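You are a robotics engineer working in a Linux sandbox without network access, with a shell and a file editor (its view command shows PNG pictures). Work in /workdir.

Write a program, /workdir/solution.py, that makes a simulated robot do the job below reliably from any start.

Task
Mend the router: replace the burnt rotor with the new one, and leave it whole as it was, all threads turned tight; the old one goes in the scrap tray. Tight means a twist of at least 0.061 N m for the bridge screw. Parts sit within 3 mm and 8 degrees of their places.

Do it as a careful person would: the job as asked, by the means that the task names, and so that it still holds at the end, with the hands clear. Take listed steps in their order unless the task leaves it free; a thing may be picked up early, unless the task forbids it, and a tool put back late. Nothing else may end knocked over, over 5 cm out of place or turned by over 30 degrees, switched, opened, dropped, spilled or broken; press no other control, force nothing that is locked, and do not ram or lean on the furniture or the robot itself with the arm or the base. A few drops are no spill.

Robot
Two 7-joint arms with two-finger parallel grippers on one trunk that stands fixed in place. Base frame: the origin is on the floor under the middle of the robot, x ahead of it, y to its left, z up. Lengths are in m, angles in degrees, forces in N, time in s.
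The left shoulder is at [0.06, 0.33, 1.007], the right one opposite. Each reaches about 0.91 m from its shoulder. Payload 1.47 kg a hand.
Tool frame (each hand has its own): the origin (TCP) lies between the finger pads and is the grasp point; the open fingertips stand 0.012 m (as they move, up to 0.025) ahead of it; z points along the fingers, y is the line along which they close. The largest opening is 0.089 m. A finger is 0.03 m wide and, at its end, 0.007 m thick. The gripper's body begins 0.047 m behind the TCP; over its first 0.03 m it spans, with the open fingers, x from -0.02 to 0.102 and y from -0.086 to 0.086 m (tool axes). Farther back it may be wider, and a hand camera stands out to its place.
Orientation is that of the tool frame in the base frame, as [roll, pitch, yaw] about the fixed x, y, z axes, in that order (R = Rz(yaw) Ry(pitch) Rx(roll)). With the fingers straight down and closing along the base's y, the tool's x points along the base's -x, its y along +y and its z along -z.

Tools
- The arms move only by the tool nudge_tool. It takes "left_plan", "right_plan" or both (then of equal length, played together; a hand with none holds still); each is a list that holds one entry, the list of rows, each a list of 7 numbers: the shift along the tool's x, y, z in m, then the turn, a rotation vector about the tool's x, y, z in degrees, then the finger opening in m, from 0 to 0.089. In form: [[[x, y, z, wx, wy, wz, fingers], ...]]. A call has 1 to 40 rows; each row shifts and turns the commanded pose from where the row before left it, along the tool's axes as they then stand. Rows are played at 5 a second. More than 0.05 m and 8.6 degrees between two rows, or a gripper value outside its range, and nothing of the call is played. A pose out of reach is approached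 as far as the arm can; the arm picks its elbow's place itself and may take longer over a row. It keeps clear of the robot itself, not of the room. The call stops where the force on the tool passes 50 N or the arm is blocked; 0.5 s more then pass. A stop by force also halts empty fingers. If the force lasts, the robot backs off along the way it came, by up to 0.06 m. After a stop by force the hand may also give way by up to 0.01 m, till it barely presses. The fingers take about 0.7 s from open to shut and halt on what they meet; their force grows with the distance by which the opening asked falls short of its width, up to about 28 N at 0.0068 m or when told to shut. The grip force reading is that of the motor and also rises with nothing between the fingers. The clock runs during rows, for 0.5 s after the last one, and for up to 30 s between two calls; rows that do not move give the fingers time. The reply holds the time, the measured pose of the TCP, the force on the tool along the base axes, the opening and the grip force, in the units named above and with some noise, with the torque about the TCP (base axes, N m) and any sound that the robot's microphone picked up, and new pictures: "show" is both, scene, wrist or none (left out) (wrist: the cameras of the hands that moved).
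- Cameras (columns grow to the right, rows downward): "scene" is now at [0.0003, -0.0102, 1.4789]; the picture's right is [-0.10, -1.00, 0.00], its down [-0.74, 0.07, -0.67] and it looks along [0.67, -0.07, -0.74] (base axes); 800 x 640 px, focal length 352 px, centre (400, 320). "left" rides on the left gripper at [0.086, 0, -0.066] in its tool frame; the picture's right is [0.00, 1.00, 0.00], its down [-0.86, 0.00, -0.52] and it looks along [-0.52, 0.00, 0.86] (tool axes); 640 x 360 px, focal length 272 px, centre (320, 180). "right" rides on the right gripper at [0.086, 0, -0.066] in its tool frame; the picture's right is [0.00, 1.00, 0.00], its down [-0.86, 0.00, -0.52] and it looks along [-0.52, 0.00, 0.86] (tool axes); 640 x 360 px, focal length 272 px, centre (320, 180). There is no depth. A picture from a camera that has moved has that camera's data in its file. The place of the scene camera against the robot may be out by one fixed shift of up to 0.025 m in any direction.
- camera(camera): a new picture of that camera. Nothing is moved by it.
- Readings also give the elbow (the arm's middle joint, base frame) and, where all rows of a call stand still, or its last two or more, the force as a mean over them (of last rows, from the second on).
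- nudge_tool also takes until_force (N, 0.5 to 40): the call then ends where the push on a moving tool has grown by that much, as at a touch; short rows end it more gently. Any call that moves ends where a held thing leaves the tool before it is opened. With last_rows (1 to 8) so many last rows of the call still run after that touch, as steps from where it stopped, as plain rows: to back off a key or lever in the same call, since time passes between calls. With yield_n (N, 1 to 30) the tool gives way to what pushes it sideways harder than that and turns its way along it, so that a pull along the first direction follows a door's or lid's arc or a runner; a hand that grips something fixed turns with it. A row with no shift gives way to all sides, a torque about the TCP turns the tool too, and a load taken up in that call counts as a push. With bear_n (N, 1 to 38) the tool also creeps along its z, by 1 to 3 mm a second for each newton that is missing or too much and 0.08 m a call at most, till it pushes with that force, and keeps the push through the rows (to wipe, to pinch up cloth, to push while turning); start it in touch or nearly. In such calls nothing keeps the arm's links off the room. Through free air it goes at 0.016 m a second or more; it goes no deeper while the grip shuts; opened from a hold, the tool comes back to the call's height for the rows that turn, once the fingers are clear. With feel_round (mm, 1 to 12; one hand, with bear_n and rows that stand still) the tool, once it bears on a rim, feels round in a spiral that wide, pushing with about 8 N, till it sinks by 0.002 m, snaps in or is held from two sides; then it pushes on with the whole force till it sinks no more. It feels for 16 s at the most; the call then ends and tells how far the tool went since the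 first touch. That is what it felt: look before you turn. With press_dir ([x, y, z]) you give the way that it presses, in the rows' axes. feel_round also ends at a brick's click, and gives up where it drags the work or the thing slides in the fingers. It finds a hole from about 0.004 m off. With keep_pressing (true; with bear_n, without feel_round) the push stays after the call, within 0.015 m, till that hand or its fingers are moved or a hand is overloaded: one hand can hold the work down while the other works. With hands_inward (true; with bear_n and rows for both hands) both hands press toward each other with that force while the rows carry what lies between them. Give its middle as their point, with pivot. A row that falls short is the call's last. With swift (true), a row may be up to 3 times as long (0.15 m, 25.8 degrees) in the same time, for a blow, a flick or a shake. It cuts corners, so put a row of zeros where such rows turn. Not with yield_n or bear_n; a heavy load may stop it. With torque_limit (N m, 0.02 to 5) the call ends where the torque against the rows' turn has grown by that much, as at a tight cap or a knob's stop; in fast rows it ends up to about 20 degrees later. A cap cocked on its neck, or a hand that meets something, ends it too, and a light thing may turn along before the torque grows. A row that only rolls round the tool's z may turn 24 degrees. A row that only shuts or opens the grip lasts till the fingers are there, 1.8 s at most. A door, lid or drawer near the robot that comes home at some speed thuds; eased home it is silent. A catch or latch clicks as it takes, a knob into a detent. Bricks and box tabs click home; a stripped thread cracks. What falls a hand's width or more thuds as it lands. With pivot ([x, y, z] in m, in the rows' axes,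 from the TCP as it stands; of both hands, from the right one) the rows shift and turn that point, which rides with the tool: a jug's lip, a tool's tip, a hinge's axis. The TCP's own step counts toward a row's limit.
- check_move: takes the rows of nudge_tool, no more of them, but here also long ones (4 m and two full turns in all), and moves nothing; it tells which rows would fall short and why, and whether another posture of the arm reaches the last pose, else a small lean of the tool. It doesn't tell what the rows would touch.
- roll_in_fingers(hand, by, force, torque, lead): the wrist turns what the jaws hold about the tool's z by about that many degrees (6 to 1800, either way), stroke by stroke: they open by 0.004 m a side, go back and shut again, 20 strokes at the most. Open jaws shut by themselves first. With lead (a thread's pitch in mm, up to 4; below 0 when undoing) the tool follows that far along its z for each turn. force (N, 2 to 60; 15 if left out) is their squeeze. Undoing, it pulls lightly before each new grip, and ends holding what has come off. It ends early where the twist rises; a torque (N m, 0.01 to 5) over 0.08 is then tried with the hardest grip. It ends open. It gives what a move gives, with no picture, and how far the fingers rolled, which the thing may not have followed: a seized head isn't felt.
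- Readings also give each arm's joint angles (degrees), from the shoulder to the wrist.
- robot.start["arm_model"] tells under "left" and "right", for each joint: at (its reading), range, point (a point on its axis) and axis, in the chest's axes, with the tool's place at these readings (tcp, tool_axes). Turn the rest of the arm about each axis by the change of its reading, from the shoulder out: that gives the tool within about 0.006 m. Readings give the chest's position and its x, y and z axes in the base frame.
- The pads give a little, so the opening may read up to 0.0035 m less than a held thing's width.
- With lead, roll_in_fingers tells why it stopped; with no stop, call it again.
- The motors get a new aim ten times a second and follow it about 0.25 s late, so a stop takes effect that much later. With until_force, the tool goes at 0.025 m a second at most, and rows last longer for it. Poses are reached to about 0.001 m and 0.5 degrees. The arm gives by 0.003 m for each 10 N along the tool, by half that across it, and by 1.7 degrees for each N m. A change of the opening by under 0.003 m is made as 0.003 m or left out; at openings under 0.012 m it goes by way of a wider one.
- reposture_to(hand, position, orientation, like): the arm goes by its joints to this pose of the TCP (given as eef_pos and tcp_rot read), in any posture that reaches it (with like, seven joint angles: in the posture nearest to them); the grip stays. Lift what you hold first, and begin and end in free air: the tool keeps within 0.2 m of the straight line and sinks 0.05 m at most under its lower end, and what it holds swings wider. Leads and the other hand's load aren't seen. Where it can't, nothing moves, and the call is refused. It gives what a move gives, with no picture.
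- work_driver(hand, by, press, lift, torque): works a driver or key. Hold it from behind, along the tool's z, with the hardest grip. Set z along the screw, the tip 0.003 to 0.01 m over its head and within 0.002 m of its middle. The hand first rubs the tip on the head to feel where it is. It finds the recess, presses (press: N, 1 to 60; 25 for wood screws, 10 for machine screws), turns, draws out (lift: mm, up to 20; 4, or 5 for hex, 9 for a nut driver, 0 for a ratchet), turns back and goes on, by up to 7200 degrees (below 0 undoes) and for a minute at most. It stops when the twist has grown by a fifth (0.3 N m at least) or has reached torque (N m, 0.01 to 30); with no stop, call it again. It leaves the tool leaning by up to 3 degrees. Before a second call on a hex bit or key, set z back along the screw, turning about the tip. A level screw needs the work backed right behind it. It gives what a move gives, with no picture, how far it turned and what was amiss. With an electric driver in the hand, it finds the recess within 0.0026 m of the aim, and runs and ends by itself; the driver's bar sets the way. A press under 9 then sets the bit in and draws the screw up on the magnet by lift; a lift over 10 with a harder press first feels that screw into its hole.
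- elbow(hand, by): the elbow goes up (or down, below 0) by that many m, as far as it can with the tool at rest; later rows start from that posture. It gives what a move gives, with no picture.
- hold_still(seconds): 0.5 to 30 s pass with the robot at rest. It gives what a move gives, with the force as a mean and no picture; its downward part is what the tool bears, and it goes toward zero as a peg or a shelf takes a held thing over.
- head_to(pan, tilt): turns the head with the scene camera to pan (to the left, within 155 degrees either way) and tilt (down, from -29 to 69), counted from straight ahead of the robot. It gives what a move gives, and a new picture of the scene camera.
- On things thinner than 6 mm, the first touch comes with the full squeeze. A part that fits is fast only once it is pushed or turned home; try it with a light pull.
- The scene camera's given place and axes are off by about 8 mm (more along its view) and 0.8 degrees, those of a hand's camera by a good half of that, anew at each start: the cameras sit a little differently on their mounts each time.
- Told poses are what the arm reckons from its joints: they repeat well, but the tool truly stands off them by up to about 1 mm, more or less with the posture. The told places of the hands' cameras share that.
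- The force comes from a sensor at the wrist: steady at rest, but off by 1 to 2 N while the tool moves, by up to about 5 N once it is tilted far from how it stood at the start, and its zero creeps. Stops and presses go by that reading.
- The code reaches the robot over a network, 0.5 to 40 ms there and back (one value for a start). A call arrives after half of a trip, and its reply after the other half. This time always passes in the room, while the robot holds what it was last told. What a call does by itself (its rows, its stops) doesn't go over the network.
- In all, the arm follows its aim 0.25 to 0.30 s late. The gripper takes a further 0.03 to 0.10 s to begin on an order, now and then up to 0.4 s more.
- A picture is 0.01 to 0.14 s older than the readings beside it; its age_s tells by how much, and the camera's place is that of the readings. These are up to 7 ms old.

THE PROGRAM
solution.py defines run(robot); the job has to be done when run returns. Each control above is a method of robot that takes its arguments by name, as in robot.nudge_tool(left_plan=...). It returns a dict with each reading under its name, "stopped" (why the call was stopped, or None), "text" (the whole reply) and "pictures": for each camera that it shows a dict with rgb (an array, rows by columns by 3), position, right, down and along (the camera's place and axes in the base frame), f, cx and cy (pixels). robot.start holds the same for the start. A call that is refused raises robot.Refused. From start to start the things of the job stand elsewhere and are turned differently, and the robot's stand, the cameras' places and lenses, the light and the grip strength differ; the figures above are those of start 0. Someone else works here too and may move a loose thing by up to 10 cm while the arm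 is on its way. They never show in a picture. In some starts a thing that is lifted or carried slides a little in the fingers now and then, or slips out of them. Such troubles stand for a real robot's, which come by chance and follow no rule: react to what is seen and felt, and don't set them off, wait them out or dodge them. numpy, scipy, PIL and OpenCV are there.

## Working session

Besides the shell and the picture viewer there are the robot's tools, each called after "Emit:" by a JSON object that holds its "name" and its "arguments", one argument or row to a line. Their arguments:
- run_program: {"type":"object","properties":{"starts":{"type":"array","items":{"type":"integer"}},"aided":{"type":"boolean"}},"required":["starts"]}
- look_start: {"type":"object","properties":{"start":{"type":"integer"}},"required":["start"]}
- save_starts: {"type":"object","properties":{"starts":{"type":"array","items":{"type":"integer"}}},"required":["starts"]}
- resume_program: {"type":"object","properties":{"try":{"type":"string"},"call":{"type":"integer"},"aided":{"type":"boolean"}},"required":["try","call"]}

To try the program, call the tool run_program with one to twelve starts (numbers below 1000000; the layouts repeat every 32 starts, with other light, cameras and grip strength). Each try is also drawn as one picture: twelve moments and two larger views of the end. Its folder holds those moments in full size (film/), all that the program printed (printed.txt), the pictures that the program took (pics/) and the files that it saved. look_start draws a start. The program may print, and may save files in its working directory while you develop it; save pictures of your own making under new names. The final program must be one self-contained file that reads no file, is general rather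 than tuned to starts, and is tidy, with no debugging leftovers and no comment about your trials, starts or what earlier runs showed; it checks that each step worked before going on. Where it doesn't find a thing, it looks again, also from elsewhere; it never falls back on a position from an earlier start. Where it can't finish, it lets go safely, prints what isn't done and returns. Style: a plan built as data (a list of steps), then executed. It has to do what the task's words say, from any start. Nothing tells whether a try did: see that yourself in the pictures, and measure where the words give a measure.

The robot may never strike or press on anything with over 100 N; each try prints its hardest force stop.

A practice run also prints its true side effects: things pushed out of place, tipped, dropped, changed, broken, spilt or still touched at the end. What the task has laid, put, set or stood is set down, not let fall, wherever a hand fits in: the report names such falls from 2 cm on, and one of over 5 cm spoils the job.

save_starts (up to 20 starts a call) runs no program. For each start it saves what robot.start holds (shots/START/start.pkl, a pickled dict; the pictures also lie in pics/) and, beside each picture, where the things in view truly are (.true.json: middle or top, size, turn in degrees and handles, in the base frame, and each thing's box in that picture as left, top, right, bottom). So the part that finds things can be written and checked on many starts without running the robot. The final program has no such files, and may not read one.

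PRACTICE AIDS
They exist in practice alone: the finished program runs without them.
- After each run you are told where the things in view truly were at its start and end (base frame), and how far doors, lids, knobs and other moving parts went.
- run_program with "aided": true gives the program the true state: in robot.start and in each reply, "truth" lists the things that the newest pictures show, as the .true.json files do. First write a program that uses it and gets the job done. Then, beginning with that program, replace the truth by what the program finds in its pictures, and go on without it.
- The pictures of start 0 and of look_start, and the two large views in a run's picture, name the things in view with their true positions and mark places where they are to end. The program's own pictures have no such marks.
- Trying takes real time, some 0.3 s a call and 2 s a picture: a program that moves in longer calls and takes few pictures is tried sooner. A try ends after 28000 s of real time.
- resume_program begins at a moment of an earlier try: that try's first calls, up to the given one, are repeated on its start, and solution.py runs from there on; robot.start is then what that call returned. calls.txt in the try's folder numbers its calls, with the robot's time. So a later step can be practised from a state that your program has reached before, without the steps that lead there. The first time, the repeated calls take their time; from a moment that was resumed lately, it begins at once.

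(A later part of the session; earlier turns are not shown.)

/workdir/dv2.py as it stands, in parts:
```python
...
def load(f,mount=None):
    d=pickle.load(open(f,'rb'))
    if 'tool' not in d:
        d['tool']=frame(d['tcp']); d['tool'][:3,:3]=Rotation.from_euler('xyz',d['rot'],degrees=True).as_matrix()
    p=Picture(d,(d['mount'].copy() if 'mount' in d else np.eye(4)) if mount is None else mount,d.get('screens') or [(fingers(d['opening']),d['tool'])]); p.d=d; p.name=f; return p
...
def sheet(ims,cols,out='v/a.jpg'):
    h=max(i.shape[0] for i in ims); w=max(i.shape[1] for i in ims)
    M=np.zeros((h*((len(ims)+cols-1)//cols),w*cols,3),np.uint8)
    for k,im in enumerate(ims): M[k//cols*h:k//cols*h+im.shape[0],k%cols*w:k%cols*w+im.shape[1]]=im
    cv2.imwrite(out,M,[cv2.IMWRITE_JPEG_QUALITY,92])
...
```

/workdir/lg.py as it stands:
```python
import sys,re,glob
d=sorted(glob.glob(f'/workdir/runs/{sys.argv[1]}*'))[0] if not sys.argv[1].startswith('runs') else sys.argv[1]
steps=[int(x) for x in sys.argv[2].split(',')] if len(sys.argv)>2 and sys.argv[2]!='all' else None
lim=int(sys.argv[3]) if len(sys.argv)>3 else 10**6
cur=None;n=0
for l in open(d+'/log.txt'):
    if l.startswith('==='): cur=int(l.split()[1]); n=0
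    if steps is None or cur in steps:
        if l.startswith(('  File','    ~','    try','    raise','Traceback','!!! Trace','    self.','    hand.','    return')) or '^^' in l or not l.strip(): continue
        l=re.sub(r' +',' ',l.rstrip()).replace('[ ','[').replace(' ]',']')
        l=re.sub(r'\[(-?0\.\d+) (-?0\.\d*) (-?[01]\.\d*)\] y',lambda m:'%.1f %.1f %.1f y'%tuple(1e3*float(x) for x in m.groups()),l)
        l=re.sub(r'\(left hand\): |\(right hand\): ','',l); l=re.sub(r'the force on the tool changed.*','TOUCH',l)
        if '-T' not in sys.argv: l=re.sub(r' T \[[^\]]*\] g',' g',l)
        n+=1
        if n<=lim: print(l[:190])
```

```bash
cd /workdir && python lg.py 038_start36 6 | tail -n +84 | head -40| cut -c1-150; python lg.py 038_start36 11 | grep -v ' T ' | head -50| cut -c1-150; python lg.py 038_start36 17 | head -40| cut -c1-150
```

```text
!!! Trouble('the bridge does not come free')
 129 412.2 back_off.feel l n10 699.5 142.6 916.4 y99 l0 e [0.3 -0.2 -0.3] F [-0.6 -0.2 -0.3] g 0.0411
=== 6 set the bridge aside (call 129, t 412)
 130 416.2 look_round.move l n17 620.0 129.7 954.3 y10 l25 e [0.2 -0.3 -0.3] F [-0.3 -0.9 -0.3] g 0.0411
 picture p06_011.pkl
 132 420.2 look_round.move l n17 699.0 144.2 954.9 y100 l0 e [0.4 0.3 0.2] F [-0.4 -0.5 -0.4] g 0.0411
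 picture p06_012.pkl
 134 423.6 look_round.move l n14 698.1 144.0 954.7 y190 l0 e [-0.5 0.1 0.] F [-0.5 -0.4 -0.4] g 0.0411
 picture p06_013.pkl
 136 427.4 look_round.move l n16 686.7 213.0 954.5 y280 l20 e [0.2 0.1 -0.1] F [-0.6 -0.5 -0.4] g 0.0411
 picture p06_014.pkl
 find bridge ('[877.39 125.38 739.65 | 0.00 0.00 99.98]', 'support 0.23') 3.5s
 find bridge ('[825.41 247.92 747.99 | 51.08 70.00 89.59]', 'support 0.37') 7.5s
 support locate 0.21 [877.39 125.38 739.65 | 0.00 0.00 99.98]
 support locate 0.35 [825.41 247.92 747.99 | 51.08 70.00 89.59]
 support locate 0.50 [698.63 143.91 846.65 | 0.00 0.00 99.03]
 support locate 0.23 [883.43 126.50 736.79 | -4.74 -7.95 97.74]
 support locate 0.57 [823.01 246.91 746.57 | 40.81 55.68 96.59]
 support locate 0.50 [699.08 143.86 845.45 | -1.09 -1.31 99.21]
=== 11 put the bridge on (call 217, t 620)
 218 625.1 travel.move l n20 670.7 269.5 921.9 y198 l20 e [-0.9 0.5 -0.1] F [-0.1 -0.2 -0.4] g 0.0768
 picture p11_033.pkl
 find bridge None 0.3s
!!! Trouble('the bridge has gone')
=== 11 put the bridge on (call 219, t 625)
 220 631.6 look_round.move l n28 744.0 233.4 954.5 y10 l25 e [-0.2 0.4 -0.1] F [-0.3 -0.7 -0.3] g 0.0768
 picture p11_034.pkl
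 222 635.2 look_round.move l n15 735.7 256.5 954.7 y100 l0 e [0.2 0.1 0.] F [-0.6 -0.6 -0.5] g 0.0768
 picture p11_035.pkl
 224 638.6 look_round.move l n14 735.4 256.4 954.2 y190 l0 e [-0.1 -0. -0.4] F [-0.2 -0.4 -0.2] g 0.0768
 picture p11_036.pkl
 226 642.5 look_round.move l n16 757.1 317.0 954.6 y280 l20 e [0.2 0.1 -0.] F [-0.6 -0.6 -0.5] g 0.0768
 picture p11_037.pkl
 find bridge ('[833.05 274.42 739.65 | 0.00 0.00 107.58]', 'support 0.33') 3.9s
 find bridge ('[863.74 127.52 747.99 | 50.92 70.20 89.85]', 'support 0.49') 7.5s
 support locate 0.32 [833.05 274.42 739.65 | 0.00 0.00 107.58]
 support locate 0.48 [863.74 127.52 747.99 | 50.92 70.20 89.85]
 support locate 0.51 [698.63 143.91 846.65 | 0.00 0.00 99.03]
 support locate 0.32 [833.39 273.95 737.24 | -0.90 -0.19 107.59]
 support locate 0.49 [861.87 132.98 748.34 | 51.75 70.63 90.39]
 support locate 0.51 [698.23 143.23 846.28 | 0.37 1.73 98.70]
=== 17 put the cap on (call 319, t 1059)
 320 1067.4 withdraw.move r n38 299.8 -460.5 1079.9 y0 l0 e [-0.2 -0.5 -0.1] F [-0.2 -0.3 0.6] g 0.042
 321 1072.6 travel.move l n23 553.9 223.0 949.0 y99 l0 e [-0.6 -1.2 -1.] F [0. -0.5 -0.1] g 0.0864
 T bridge screw [(0.695, 0.167, 0.854, 71.0, 0)]
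 picture p17_039.pkl
 find cap ('[554.59 224.24 739.65 | 0.00 0.00 0.20]', 'support 0.60') 0.3s
 323 1074.4 take.move l n5 554.4 223.8 852.9 y99 l0 e [-0.1 -0.4 -0.5] F [0. -0.3 -0.1] g 0.0864
 picture p17_040.pkl
 find cap ('[548.65 233.18 739.65 | 0.00 0.00 1.19]', 'support 0.21') 0.1s
 325 1075.6 take.move l n2 548.2 232.1 850.1 y99 l0 e [-0.4 -1.1 -0.2] F [-0.4 -0.5 0.2] g 0.0864
 326 1081.0 grasp.feel l n24 547.5 232.4 779.2 y99 l0 e [-1.1 -0.8 -0.5] F [-0.1 -0.2 -0.5] g 0.0864
 327 1082.7 grasp.fingers l n4 547.7 232.4 779.7 y99 l0 e [-0.9 -0.8 0.] F [-0.1 -0.3 -0.3] g 0.066
 T router cap [(0.549, 0.223, 0.778, -81.0, 0)]
 picture p17_041.pkl
 GRASP cap [-0.55 0.00 40.05 | -0.00 -179.90 -0.00] mount [-2.76 3.42 2.89 | -0.00 -0.00 0.00]
 329 1086.3 lift.feel l n15 548.3 232.4 839.9 y99 l0 e [-0.3 -0.8 0.2] F [0.1 -0.6 -1.1] g 0.066
 T router cap [(0.55, 0.224, 0.838, -81.0, 0)]
 330 1088.1 travel.move l n6 548.4 232.8 949.5 y99 l0 e [-0.2 -0.4 -0.6] F [-0.3 -0.4 -0.8] g 0.066
 T router cap [(0.55, 0.224, 0.948, -81.0, 0)]
 331 1090.3 travel.move l n8 698.8 143.1 949.3 y99 l0 e [0.1 -0.2 -0.8] F [-0.2 -0.5 -0.8] g 0.066
 T router cap [(0.7, 0.134, 0.948, -81.0, 0)]
 T bridge screw [(0.702, 0.121, 0.854, 18.0, 0)]
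 picture p17_042.pkl
 support look_in_hand 0.22
 support look_in_hand 0.19
 HELD cap change [0.00 -0.00 -4.01 | -0.00 -0.22 -0.00] TAKEN
 333 1091.8 put_in.move l n4 698.4 143.9 928.3 y99 l0 e [-0.3 0.6 -0.4] F [-0.1 -0.5 -0.8] g 0.066
 T router cap [(0.7, 0.135, 0.927, -81.0, 0)]
 334 1097.8 put_in.feel l n40 698.9 143.0 904.7 y99 l0 e [0.2 -0.3 48.] F [-0.4 -0.3 -0.1] g 0.066 27 TOUCH
 T router cap [(0.7, 0.134, 0.903, -81.0, 0)]
 picture p17_043.pkl
 support look_in_hand 0.21
 support look_in_hand 0.21
 HELD cap change [0.02 -0.00 -0.41 | 0.00 -0.33 0.00]
 MISSED [-0.32 0.02 43.]
 336 1099.1 put_in.move l n3 698.7 144.0 907.1 y99 l0 e [0.1 -0. -0.6] F [-0.5 -0.3 -0.9] g 0.066
 T router cap [(0.7, 0.135, 0.906, -81.0, 0)]
 337 1100.9 put_in.feel l n40 698.8 144.0 904.7 y99 l0 e [0.2 -0. 48.] F [0.2 -0.4 0.4] g 0.066 6 TOUCH
 T router cap [(0.7, 0.135, 0.903, -81.0, 0)]
 picture p17_044.pklTraceback (most recent call last):
  File "/workdir/lg.py", line 15, in <module>
    if n<=lim: print(l[:190])
               ~~~~~^^^^^^^^^
BrokenPipeError: [Errno 32] Broken pipe
```

```bash
cd /workdir && python lg.py 038_start36 3,5 | grep -v twirl | cut -c1-150; python lg.py 038_start36 7 | head -30 | cut -c1-150; cat > x7.py <<'EOF'
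from dv2 import *
ims=[]
for f in sys.argv[1:]:
    f=glob.glob('runs/'+f+'*')[0]
    p=load(f); im=p.rgb[...,::-1].copy(); cv2.putText(im,f[5:],(3,12),0,0.5,(0,255,255),1); ims.append(im)
sheet(ims,2 if len(ims)<5 else 3)
EOF
python x7.py 038_start36/p06_011 038_start36/p06_012 038_start36/p17_039 038_start36/p17_040
```

```text
=== 3 undo the first screw (call 52, t 116)
 64 221.7 thread_holds.fingers l n4 698.5 175.7 885.4 y69 l0 e [-0.1 -0.2 -0.3] F [-0.3 -0.1 0.2] g 0.008
 65 223.6 thread_holds.feel l n7 698.2 175.7 892.1 y69 l0 e [-0.4 -0.2 -0.6] F [-0.3 -0.2 -0.5] g 0.008
 66 225.8 thread_holds.move l n8 698.5 175.8 885.5 y69 l0 e [-0.1 -0.1 -0.2] F [-1.6 0.9 0.7] g 0.008
 67 227.3 thread_holds.fingers l n4 698.5 175.8 885.5 y69 l0 e [-0.1 -0.1 -0.2] F [-0.1 -0.3 0.2] g 0.0128
=== 5 undo the second screw (call 82, t 258)
 94 364.2 thread_holds.fingers l n4 698.5 111.8 885.4 y69 l0 e [-0.2 -0.1 0.2] F [-0.5 -0.2 -0.2] g 0.008
 95 366.2 thread_holds.feel l n7 698.6 112.2 891.5 y69 l0 e [-0.1 0.3 -0.7] F [-0.6 -0.3 -0.7] g 0.008
 96 368.3 thread_holds.move l n8 698.8 112.1 885.7 y69 l0 e [0.1 0.2 0.5] F [-1.7 0.6 0.] g 0.008
 97 369.9 thread_holds.fingers l n4 698.8 112.1 885.7 y69 l0 e [0.1 0.2 0.5] F [-0.4 0. -0.2] g 0.0128
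=== 7 set the brush ring aside (call 137, t 427)
 138 444.7 travel.move l n26 698.7 143.5 950.2 y99 l0 e [0.1 -0.4 0.2] F [-0.2 -0.1 -0.4] g 0.0763
 139 446.0 take.move l n4 698.4 144.3 890.4 y99 l0 e [-0.2 0.4 0.] F [0. -0.6 -0.1] g 0.0763
 140 449.2 grasp.feel l n13 698.7 143.6 853.9 y99 l0 e [0.1 -0.3 -0.2] F [-0.2 -0.1 0.1] g 0.0763
 141 450.7 grasp.fingers l n4 698.7 143.6 854.1 y99 l0 e [0.1 -0.3 -0.] F [-0.2 -0.2 0.1] g 0.0559
 picture p07_015.pkl
 GRASP brush ring [-0.27 0.00 30.45 | -0.00 -179.90 -0.00] mount [-0.06 1.09 1.97 | -0.00 -0.00 0.00]
 143 452.8 lift.feel l n13 698.4 143.8 873.9 y99 l0 e [-0.2 -0.1 -30.2] F [-0.2 -0.4 -1.9] g 0.0559 8 TOUCH
 T brush ring [(0.698, 0.144, 0.855, -81.0, 0)]
 T bearing bridge [(0.698, 0.144, 0.863, -81.0, 0)]
 T burnt rotor [(0.698, 0.144, 0.81, -81.0, 1)]
 MISSED [-0.08 0.24 19.75]
 144 454.0 lift.move l n3 698.6 144.3 869.6 y99 l0 e [0. -0.6 -0.3] F [-0.2 -1. -0.9] g 0.0559
 T brush ring [(0.698, 0.145, 0.85, -81.0, 0)]
 T bearing bridge [(0.698, 0.145, 0.858, -81.0, 0)]
 T bridge screw [(0.695, 0.167, 0.859, 166.0, 0), (0.702, 0.121, 0.859, 163.0, 0)]
 145 455.1 lift.feel l n9 698.3 144.3 873.8 y99 l0 e [-0.3 -0.6 -30.3] F [-0.3 -1.1 -1.2] g 0.0559 3 TOUCH
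 T brush ring [(0.698, 0.145, 0.855, -81.0, 0)]
 T bearing bridge [(0.698, 0.145, 0.863, -81.0, 0)]
 MISSED [0.43 0.26 19.65]
 146 456.3 lift.move l n3 699.1 143.4 869.4 y99 l0 e [0.2 0.2 -0.4] F [-0.5 -0.7 -0.8] g 0.0559
 T brush ring [(0.699, 0.144, 0.85, -81.0, 0)]
 T bearing bridge [(0.698, 0.144, 0.858, -81.0, 0)]
 147 457.4 lift.feel l n9 699.2 143.5 874.2 y99 l0 e [0.3 0.3 -30.] F [0.1 -0.1 -1.3] g 0.0559 3 TOUCH
 T brush ring [(0.699, 0.144, 0.855, -81.0, 0)]
 T bearing bridge [(0.698, 0.145, 0.863, -81.0, 0)]
 T bridge screw [(0.695, 0.167, 0.86, 166.0, 0), (0.702, 0.121, 0.859, 163.0, 0)]
 MISSED [-0.5 -0.5 20.05]
 148 458.5 lift.move l n3 699.3 143.2 869.6 y99 l0 e [0.5 0.6 -0.6] F [-1.3 0.8 -1.] g 0.0559
 T brush ring [(0.699, 0.144, 0.85, -81.0, 0)]
```

View /workdir/v/a.jpg

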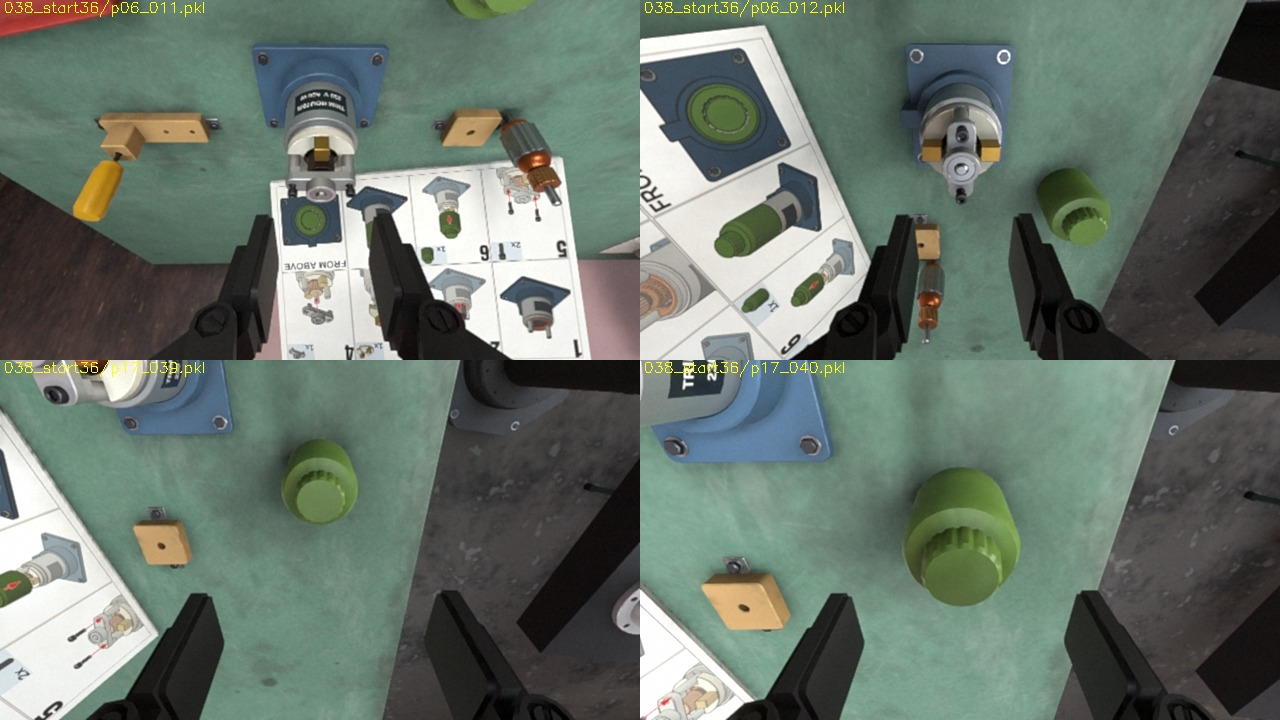

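```bash
cd /workdir && python lg.py 038_start36 7 | grep -v 'picture' | tail -n +28 | grep -v "burnt" | head -60 | cut -c1-130 | tail -32; echo; python lg.py 038_start45 6 | grep -v 'picture\|burnt' | head -42 | cut -c1-150; for s in 48 50; do python lg.py 038_start$s 6 | grep 'lift\|MISS' | cut -c1-130; done
```

```text
 T brush ring [(0.698, 0.144, 0.855, -81.0, 1)]
 T bearing bridge [(0.698, 0.145, 0.863, -81.0, 1)]
 T bridge screw [(0.695, 0.167, 0.86, 163.0, 1), (0.702, 0.121, 0.859, 163.0, 1)]
 MISSED [0.19 -0. 19.95]
 152 463.2 lift.move l n3 698.3 144.2 869.8 y99 l0 e [-0. -1.4 -0.3] F [0.5 -2.9 -0.8] g 0.0559
 T brush ring [(0.698, 0.144, 0.851, -81.0, 0)]
 T bearing bridge [(0.698, 0.145, 0.859, -81.0, 0)]
 T bridge screw [(0.695, 0.167, 0.859, 162.0, 0), (0.702, 0.121, 0.859, 162.0, 0)]
 153 465.5 lift.feel l n9 698.7 146.0 903.6 y99 l0 e [0.4 0.4 -0.6] F [-0.3 -0.1 -1.4] g 0.0559
 T brush ring [(0.699, 0.146, 0.885, -81.0, 1)]
 T bearing bridge [(0.698, 0.145, 0.893, -81.0, 1)]
 T bridge screw [(0.695, 0.167, 0.889, 162.0, 1), (0.702, 0.122, 0.889, 162.0, 1)]
 154 468.2 travel.move l n9 526.5 119.5 950.1 y99 l0 e [-0.2 -0.1 0.1] F [-0.2 -0.4 -1.] g 0.0559
 T brush ring [(0.526, 0.12, 0.931, -81.0, 1)]
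 T bearing bridge [(0.525, 0.118, 0.939, -81.0, 1)]
 T bridge screw [(0.522, 0.14, 0.936, 162.0, 1), (0.53, 0.095, 0.935, 162.0, 1)]
 T bridge screw [(0.523, 0.14, 0.936, 162.0, 1), (0.53, 0.095, 0.935, 162.0, 1)]
 support look_in_hand 0.35
 support look_in_hand 0.33
 HELD brush ring change [0.00 -0.00 -0.12 | 0.00 2.13 0.00]
 156 469.9 put_down.move l n5 526.3 120.1 795.3 y99 l0 e [-0.4 0.5 0.2] F [-0.5 -0.4 -1.1] g 0.0559
 T brush ring [(0.526, 0.12, 0.776, -81.0, 1)]
 T bearing bridge [(0.524, 0.119, 0.784, -81.0, 1)]
 T bridge screw [(0.521, 0.141, 0.781, 162.0, 1), (0.529, 0.096, 0.78, 162.0, 1)]
 157 474.3 put_down.feel l n24 526.8 119.4 770.3 y99 l0 e [0.1 -0.2 10.2] F [-0.2 -0.7 -0.2] g 0.0559 19 TOUCH
 T brush ring [(0.527, 0.12, 0.751, -81.0, 0)]
 T bearing bridge [(0.525, 0.119, 0.759, -81.0, 0)]
 T bridge screw [(0.522, 0.141, 0.756, 162.0, 0), (0.53, 0.095, 0.756, 162.0, 0)]
 158 475.9 let_go.fingers l n4 526.8 119.4 770.3 y99 l0 e [0.1 -0.2 0.] F [-0.4 -0.6 -0.3] g 0.074
 T bridge screw [(0.522, 0.141, 0.756, 162.0, 0), (0.53, 0.096, 0.756, 162.0, 0)]
 159 477.4 release.move l n5 527.0 119.9 820.4 y99 l0 e [0.3 0.3 0.1] F [-0.2 -0.3 -0.3] g 0.074
 support release 0.51

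=== 6 set the bridge aside (call 92, t 353)
 93 355.6 travel.move l n9 649.3 -5.7 950.3 y99 l0 e [-0.2 0.1 0.3] F [-0.9 0. 0.2] g 0.0435
 94 356.8 take.move l n3 649.7 -5.6 915.1 y99 l0 e [0.2 0.2 0.] F [-0.9 0.2 0.4] g 0.0435
 95 359.9 grasp.feel l n13 649.5 -6.1 876.3 y99 l0 e [0. -0.3 -0.4] F [-0.9 0.1 0.5] g 0.0435
 96 361.4 grasp.fingers l n4 649.6 -6.0 876.4 y99 l0 e [0.1 -0.2 -0.3] F [-0.7 0.3 0.7] g 0.0237
 T brush ring [(0.649, -0.006, 0.835, -81.0, 0)]
 T bearing bridge [(0.649, -0.005, 0.858, -81.0, 0)]
 T bridge screw [(0.645, 0.017, 0.859, 152.0, 0), (0.652, -0.029, 0.859, 159.0, 0)]
 GRASP bridge [-0.28 0.00 29.75 | 0.00 179.80 0.00] mount [0.07 1.00 -1.16 | 0.00 0.00 0.00]
 98 362.8 lift.feel l n13 649.2 -5.8 881.2 y99 l0 e [-0.3 0. -45.5] F [-0.5 0.2 -1.3] g 0.0237 4 TOUCH
 T bearing bridge [(0.648, -0.005, 0.863, -81.0, 0)]
 MISSED [0.08 0.26 4.55]
 99 363.9 lift.move l n3 649.7 -6.9 877.3 y99 l0 e [-0. -0.1 0.1] F [-0.8 0.3 0.] g 0.0237
 T bearing bridge [(0.648, -0.006, 0.859, -81.0, 0)]
 100 365.2 lift.feel l n13 649.8 -7.1 883.3 y99 l0 e [0.1 -0.3 -43.4] F [-0.9 0.3 1.1] g 0.0237 4 TOUCH
 T bearing bridge [(0.649, -0.006, 0.865, -81.0, 7)]
 T bridge screw [(0.645, 0.017, 0.864, 153.0, 7), (0.652, -0.029, 0.859, 159.0, 0)]
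 MISSED [-1.29 -0.13 6.65]
 101 366.3 lift.move l n3 649.9 -6.6 880.3 y99 l0 e [0.5 -1.8 1.] F [0.4 -2.1 3.5] g 0.0237
 T bearing bridge [(0.649, -0.006, 0.862, -81.0, 6)]
 T bridge screw [(0.645, 0.018, 0.861, 152.0, 6), (0.652, -0.029, 0.859, 159.0, 0)]
 102 367.3 lift.feel l n12 649.4 -6.8 881.3 y99 l0 e [0. -2. -45.4] F [-0.3 -1.7 2.2] g 0.0237 3 TOUCH
 T bearing bridge [(0.648, -0.006, 0.863, -81.0, 6)]
 T bridge screw [(0.645, 0.016, 0.861, 158.0, 5), (0.652, -0.029, 0.859, 159.0, 0)]
 MISSED [-0.93 0.22 4.65]
 103 368.4 lift.move l n3 649.3 -5.3 876.5 y99 l0 e [-0. -1.3 -0.8] F [0.4 -2.8 1.3] g 0.0237
 T bearing bridge [(0.648, -0.005, 0.858, -80.0, 0)]
 T bridge screw [(0.645, 0.017, 0.859, -174.0, 0), (0.652, -0.029, 0.859, 159.0, 0)]
 104 369.7 lift.feel l n13 649.1 -5.2 880.7 y99 l0 e [-0.2 -1.2 -46.] F [-0.2 -1.1 0.3] g 0.0237 4 TOUCH
 T bearing bridge [(0.648, -0.005, 0.862, -80.0, 0)]
 MISSED [0.69 0.27 4.05]
 105 370.8 lift.move l n3 649.3 -5.2 877.3 y99 l0 e [-0. -1.9 0.6] F [-0.3 -3.3 0.5] g 0.0237
 T bearing bridge [(0.648, -0.005, 0.859, -80.0, 0)]
 106 372.0 lift.feel l n13 649.3 -5.0 881.5 y99 l0 e [-0. -1.7 -45.2] F [-0.1 -2.4 0.2] g 0.0237 4 TOUCH
 T bearing bridge [(0.648, -0.005, 0.863, -80.0, 0)]
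 MISSED [0.86 0.04 4.85]
 107 373.2 lift.move l n3 649.5 -5.2 878.9 y99 l0 e [0.2 -2.4 1.4] F [-0.3 -3.1 1.1] g 0.0237
 T bearing bridge [(0.648, -0.005, 0.86, -80.0, 0)]
 108 374.4 lift.feel l n13 649.3 -5.1 881.6 y99 l0 e [0. -2.3 -45.1] F [-0.1 -2.7 -0.1] g 0.0237 3 TOUCH
 T bearing bridge [(0.648, -0.005, 0.863, -80.0, 0)]
 MISSED [0.76 0.05 4.95]
 109 375.5 lift.move l n3 649.6 -5.0 878.4 y99 l0 e [0.4 -2.8 0.8] F [2. -5.6 0.] g 0.0237
 93 356.0 lift.feel l n13 648.0 45.5 880.2 y99 l0 e [-0.5 0.5 -46.] F [-0.1 0.1 -1.3] g 0.0236 4 TOUCH
 MISSED [0.54 0.37 4.05]
 94 357.2 lift.move l n3 648.5 44.6 876.0 y99 l0 e [-0.2 0.4 -0.2] F [-1.1 0.6 -0.9] g 0.0236
 95 358.4 lift.feel l n13 648.7 44.4 880.2 y99 l0 e [-0. 0.2 -46.] F [0.3 0.1 -1.6] g 0.0236 4 TOUCH
 MISSED [-0.65 -0.14 4.05]
 96 359.6 lift.move l n3 648.6 45.7 876.3 y99 l0 e [0. -0.4 0.1] F [-0.4 -0.2 -0.6] g 0.0236
 97 360.9 lift.feel l n13 648.3 45.9 881.1 y99 l0 e [-0.3 -0.2 -45.1] F [-0.1 0. -0.4] g 0.0236 4 TOUCH
 MISSED [0.89 0.01 4.95]
 98 362.1 lift.move l n3 648.7 44.5 877.1 y99 l0 e [-0.2 1.1 0.] F [-1.4 2.5 1.8] g 0.0236
 99 363.4 lift.feel l n13 649.3 43.5 883.6 y99 l0 e [0.4 0.1 -42.5] F [-0.2 0.3 1.2] g 0.0236 4 TOUCH
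 MISSED [-1.64 -0.59 7.45]
 100 364.6 lift.move l n3 648.5 44.1 879.2 y99 l0 e [0.1 -0.7 -0.4] F [0.6 -0.5 2.5] g 0.0236
 101 365.8 lift.feel l n12 647.6 44.8 878.5 y99 l0 e [-0.8 0. -47.7] F [0.4 -0.3 -0.5] g 0.0236 3 TOUCH
 MISSED [-0.08 0.88 2.35]
 102 367.0 lift.move l n3 648.6 45.9 877.2 y99 l0 e [0.1 -0.8 1.] F [-1. -1.6 1.8] g 0.0236
 103 370.1 lift.feel l n13 648.6 46.6 926.5 y99 l0 e [0.1 -0.1 0.3] F [0.1 0. -0.5] g 0.0236
 93 354.6 lift.feel l n13 598.4 -6.1 882.4 y99 l0 e [-0.3 0. -44.6] F [0.6 -0.6 -0.5] g 0.0235 4 TOUCH
 MISSED [0.05 0.28 5.45]
 94 355.8 lift.move l n3 598.7 -7.1 878.3 y99 l0 e [-0.3 -0. -0.1] F [0.5 0.7 1.2] g 0.0235
 95 357.0 lift.feel l n13 598.7 -6.6 883.8 y99 l0 e [-0.3 0.5 -43.2] F [0.2 0. -0.5] g 0.0235 4 TOUCH
 MISSED [-0.49 0.06 6.85]
 96 358.2 lift.move l n3 598.6 -6.0 880.1 y99 l0 e [-0.1 -0.7 0.3] F [0.8 -1. 2.1] g 0.0235
 97 359.4 lift.feel l n12 598.4 -5.8 879.6 y99 l0 e [-0.3 -0.5 -47.4] F [0.7 -0.4 -0.7] g 0.0235 3 TOUCH
 MISSED [0.35 0.23 2.65]
 98 360.5 lift.move l n3 599.0 -5.4 879.4 y99 l0 e [0.3 -0.7 2.4] F [0.5 -0.4 2.2] g 0.0235
 99 361.6 lift.feel l n13 598.2 -5.3 880.2 y99 l0 e [-0.5 -0.6 -46.8] F [0.5 -0.4 1.5] g 0.0235 3 TOUCH
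 MISSED [0.87 0.35 3.25]
 100 362.8 lift.move l n3 599.2 -6.7 877.2 y99 l0 e [-0. 0.5 0.2] F [-0.5 1.2 2.4] g 0.0235
 101 364.3 lift.feel l n13 598.8 -7.1 883.2 y99 l0 e [-0.4 0.1 -43.8] F [0.8 -0.3 -1.5] g 0.0235 5 TOUCH
 MISSED [-1. 0.04 6.25]
 102 365.4 lift.move l n3 599.4 -5.5 881.7 y99 l0 e [0.4 -1.1 2.5] F [0.2 -1.1 2.1] g 0.0235
 103 366.6 lift.feel l n12 598.9 -5.4 882.6 y99 l0 e [-0.1 -1. -44.4] F [1. -0.9 1.3] g 0.0235 3 TOUCH
 MISSED [0.67 -0.32 5.65]
 104 367.8 lift.move l n3 599.2 -5.0 880.5 y99 l0 e [0.5 -1.2 1.9] F [0.8 -1.5 3.9] g 0.0235
 105 369.0 lift.feel l n13 598.7 -4.9 880.8 y99 l0 e [0. -1.1 -46.2] F [1.1 -2.2 0.6] g 0.0235 4 TOUCH
 MISSED [1.19 -0.2 3.85]
 106 370.2 lift.move l n3 599.3 -6.2 879.4 y99 l0 e [0.2 1.1 2.4] F [-2.5 1.5 4.9] g 0.0235
 107 373.3 lift.feel l n13 599.1 -7.0 926.9 y99 l0 e [-0. 0.3 -0.1] F [0.3 0.3 -1.3] g 0.0235
```

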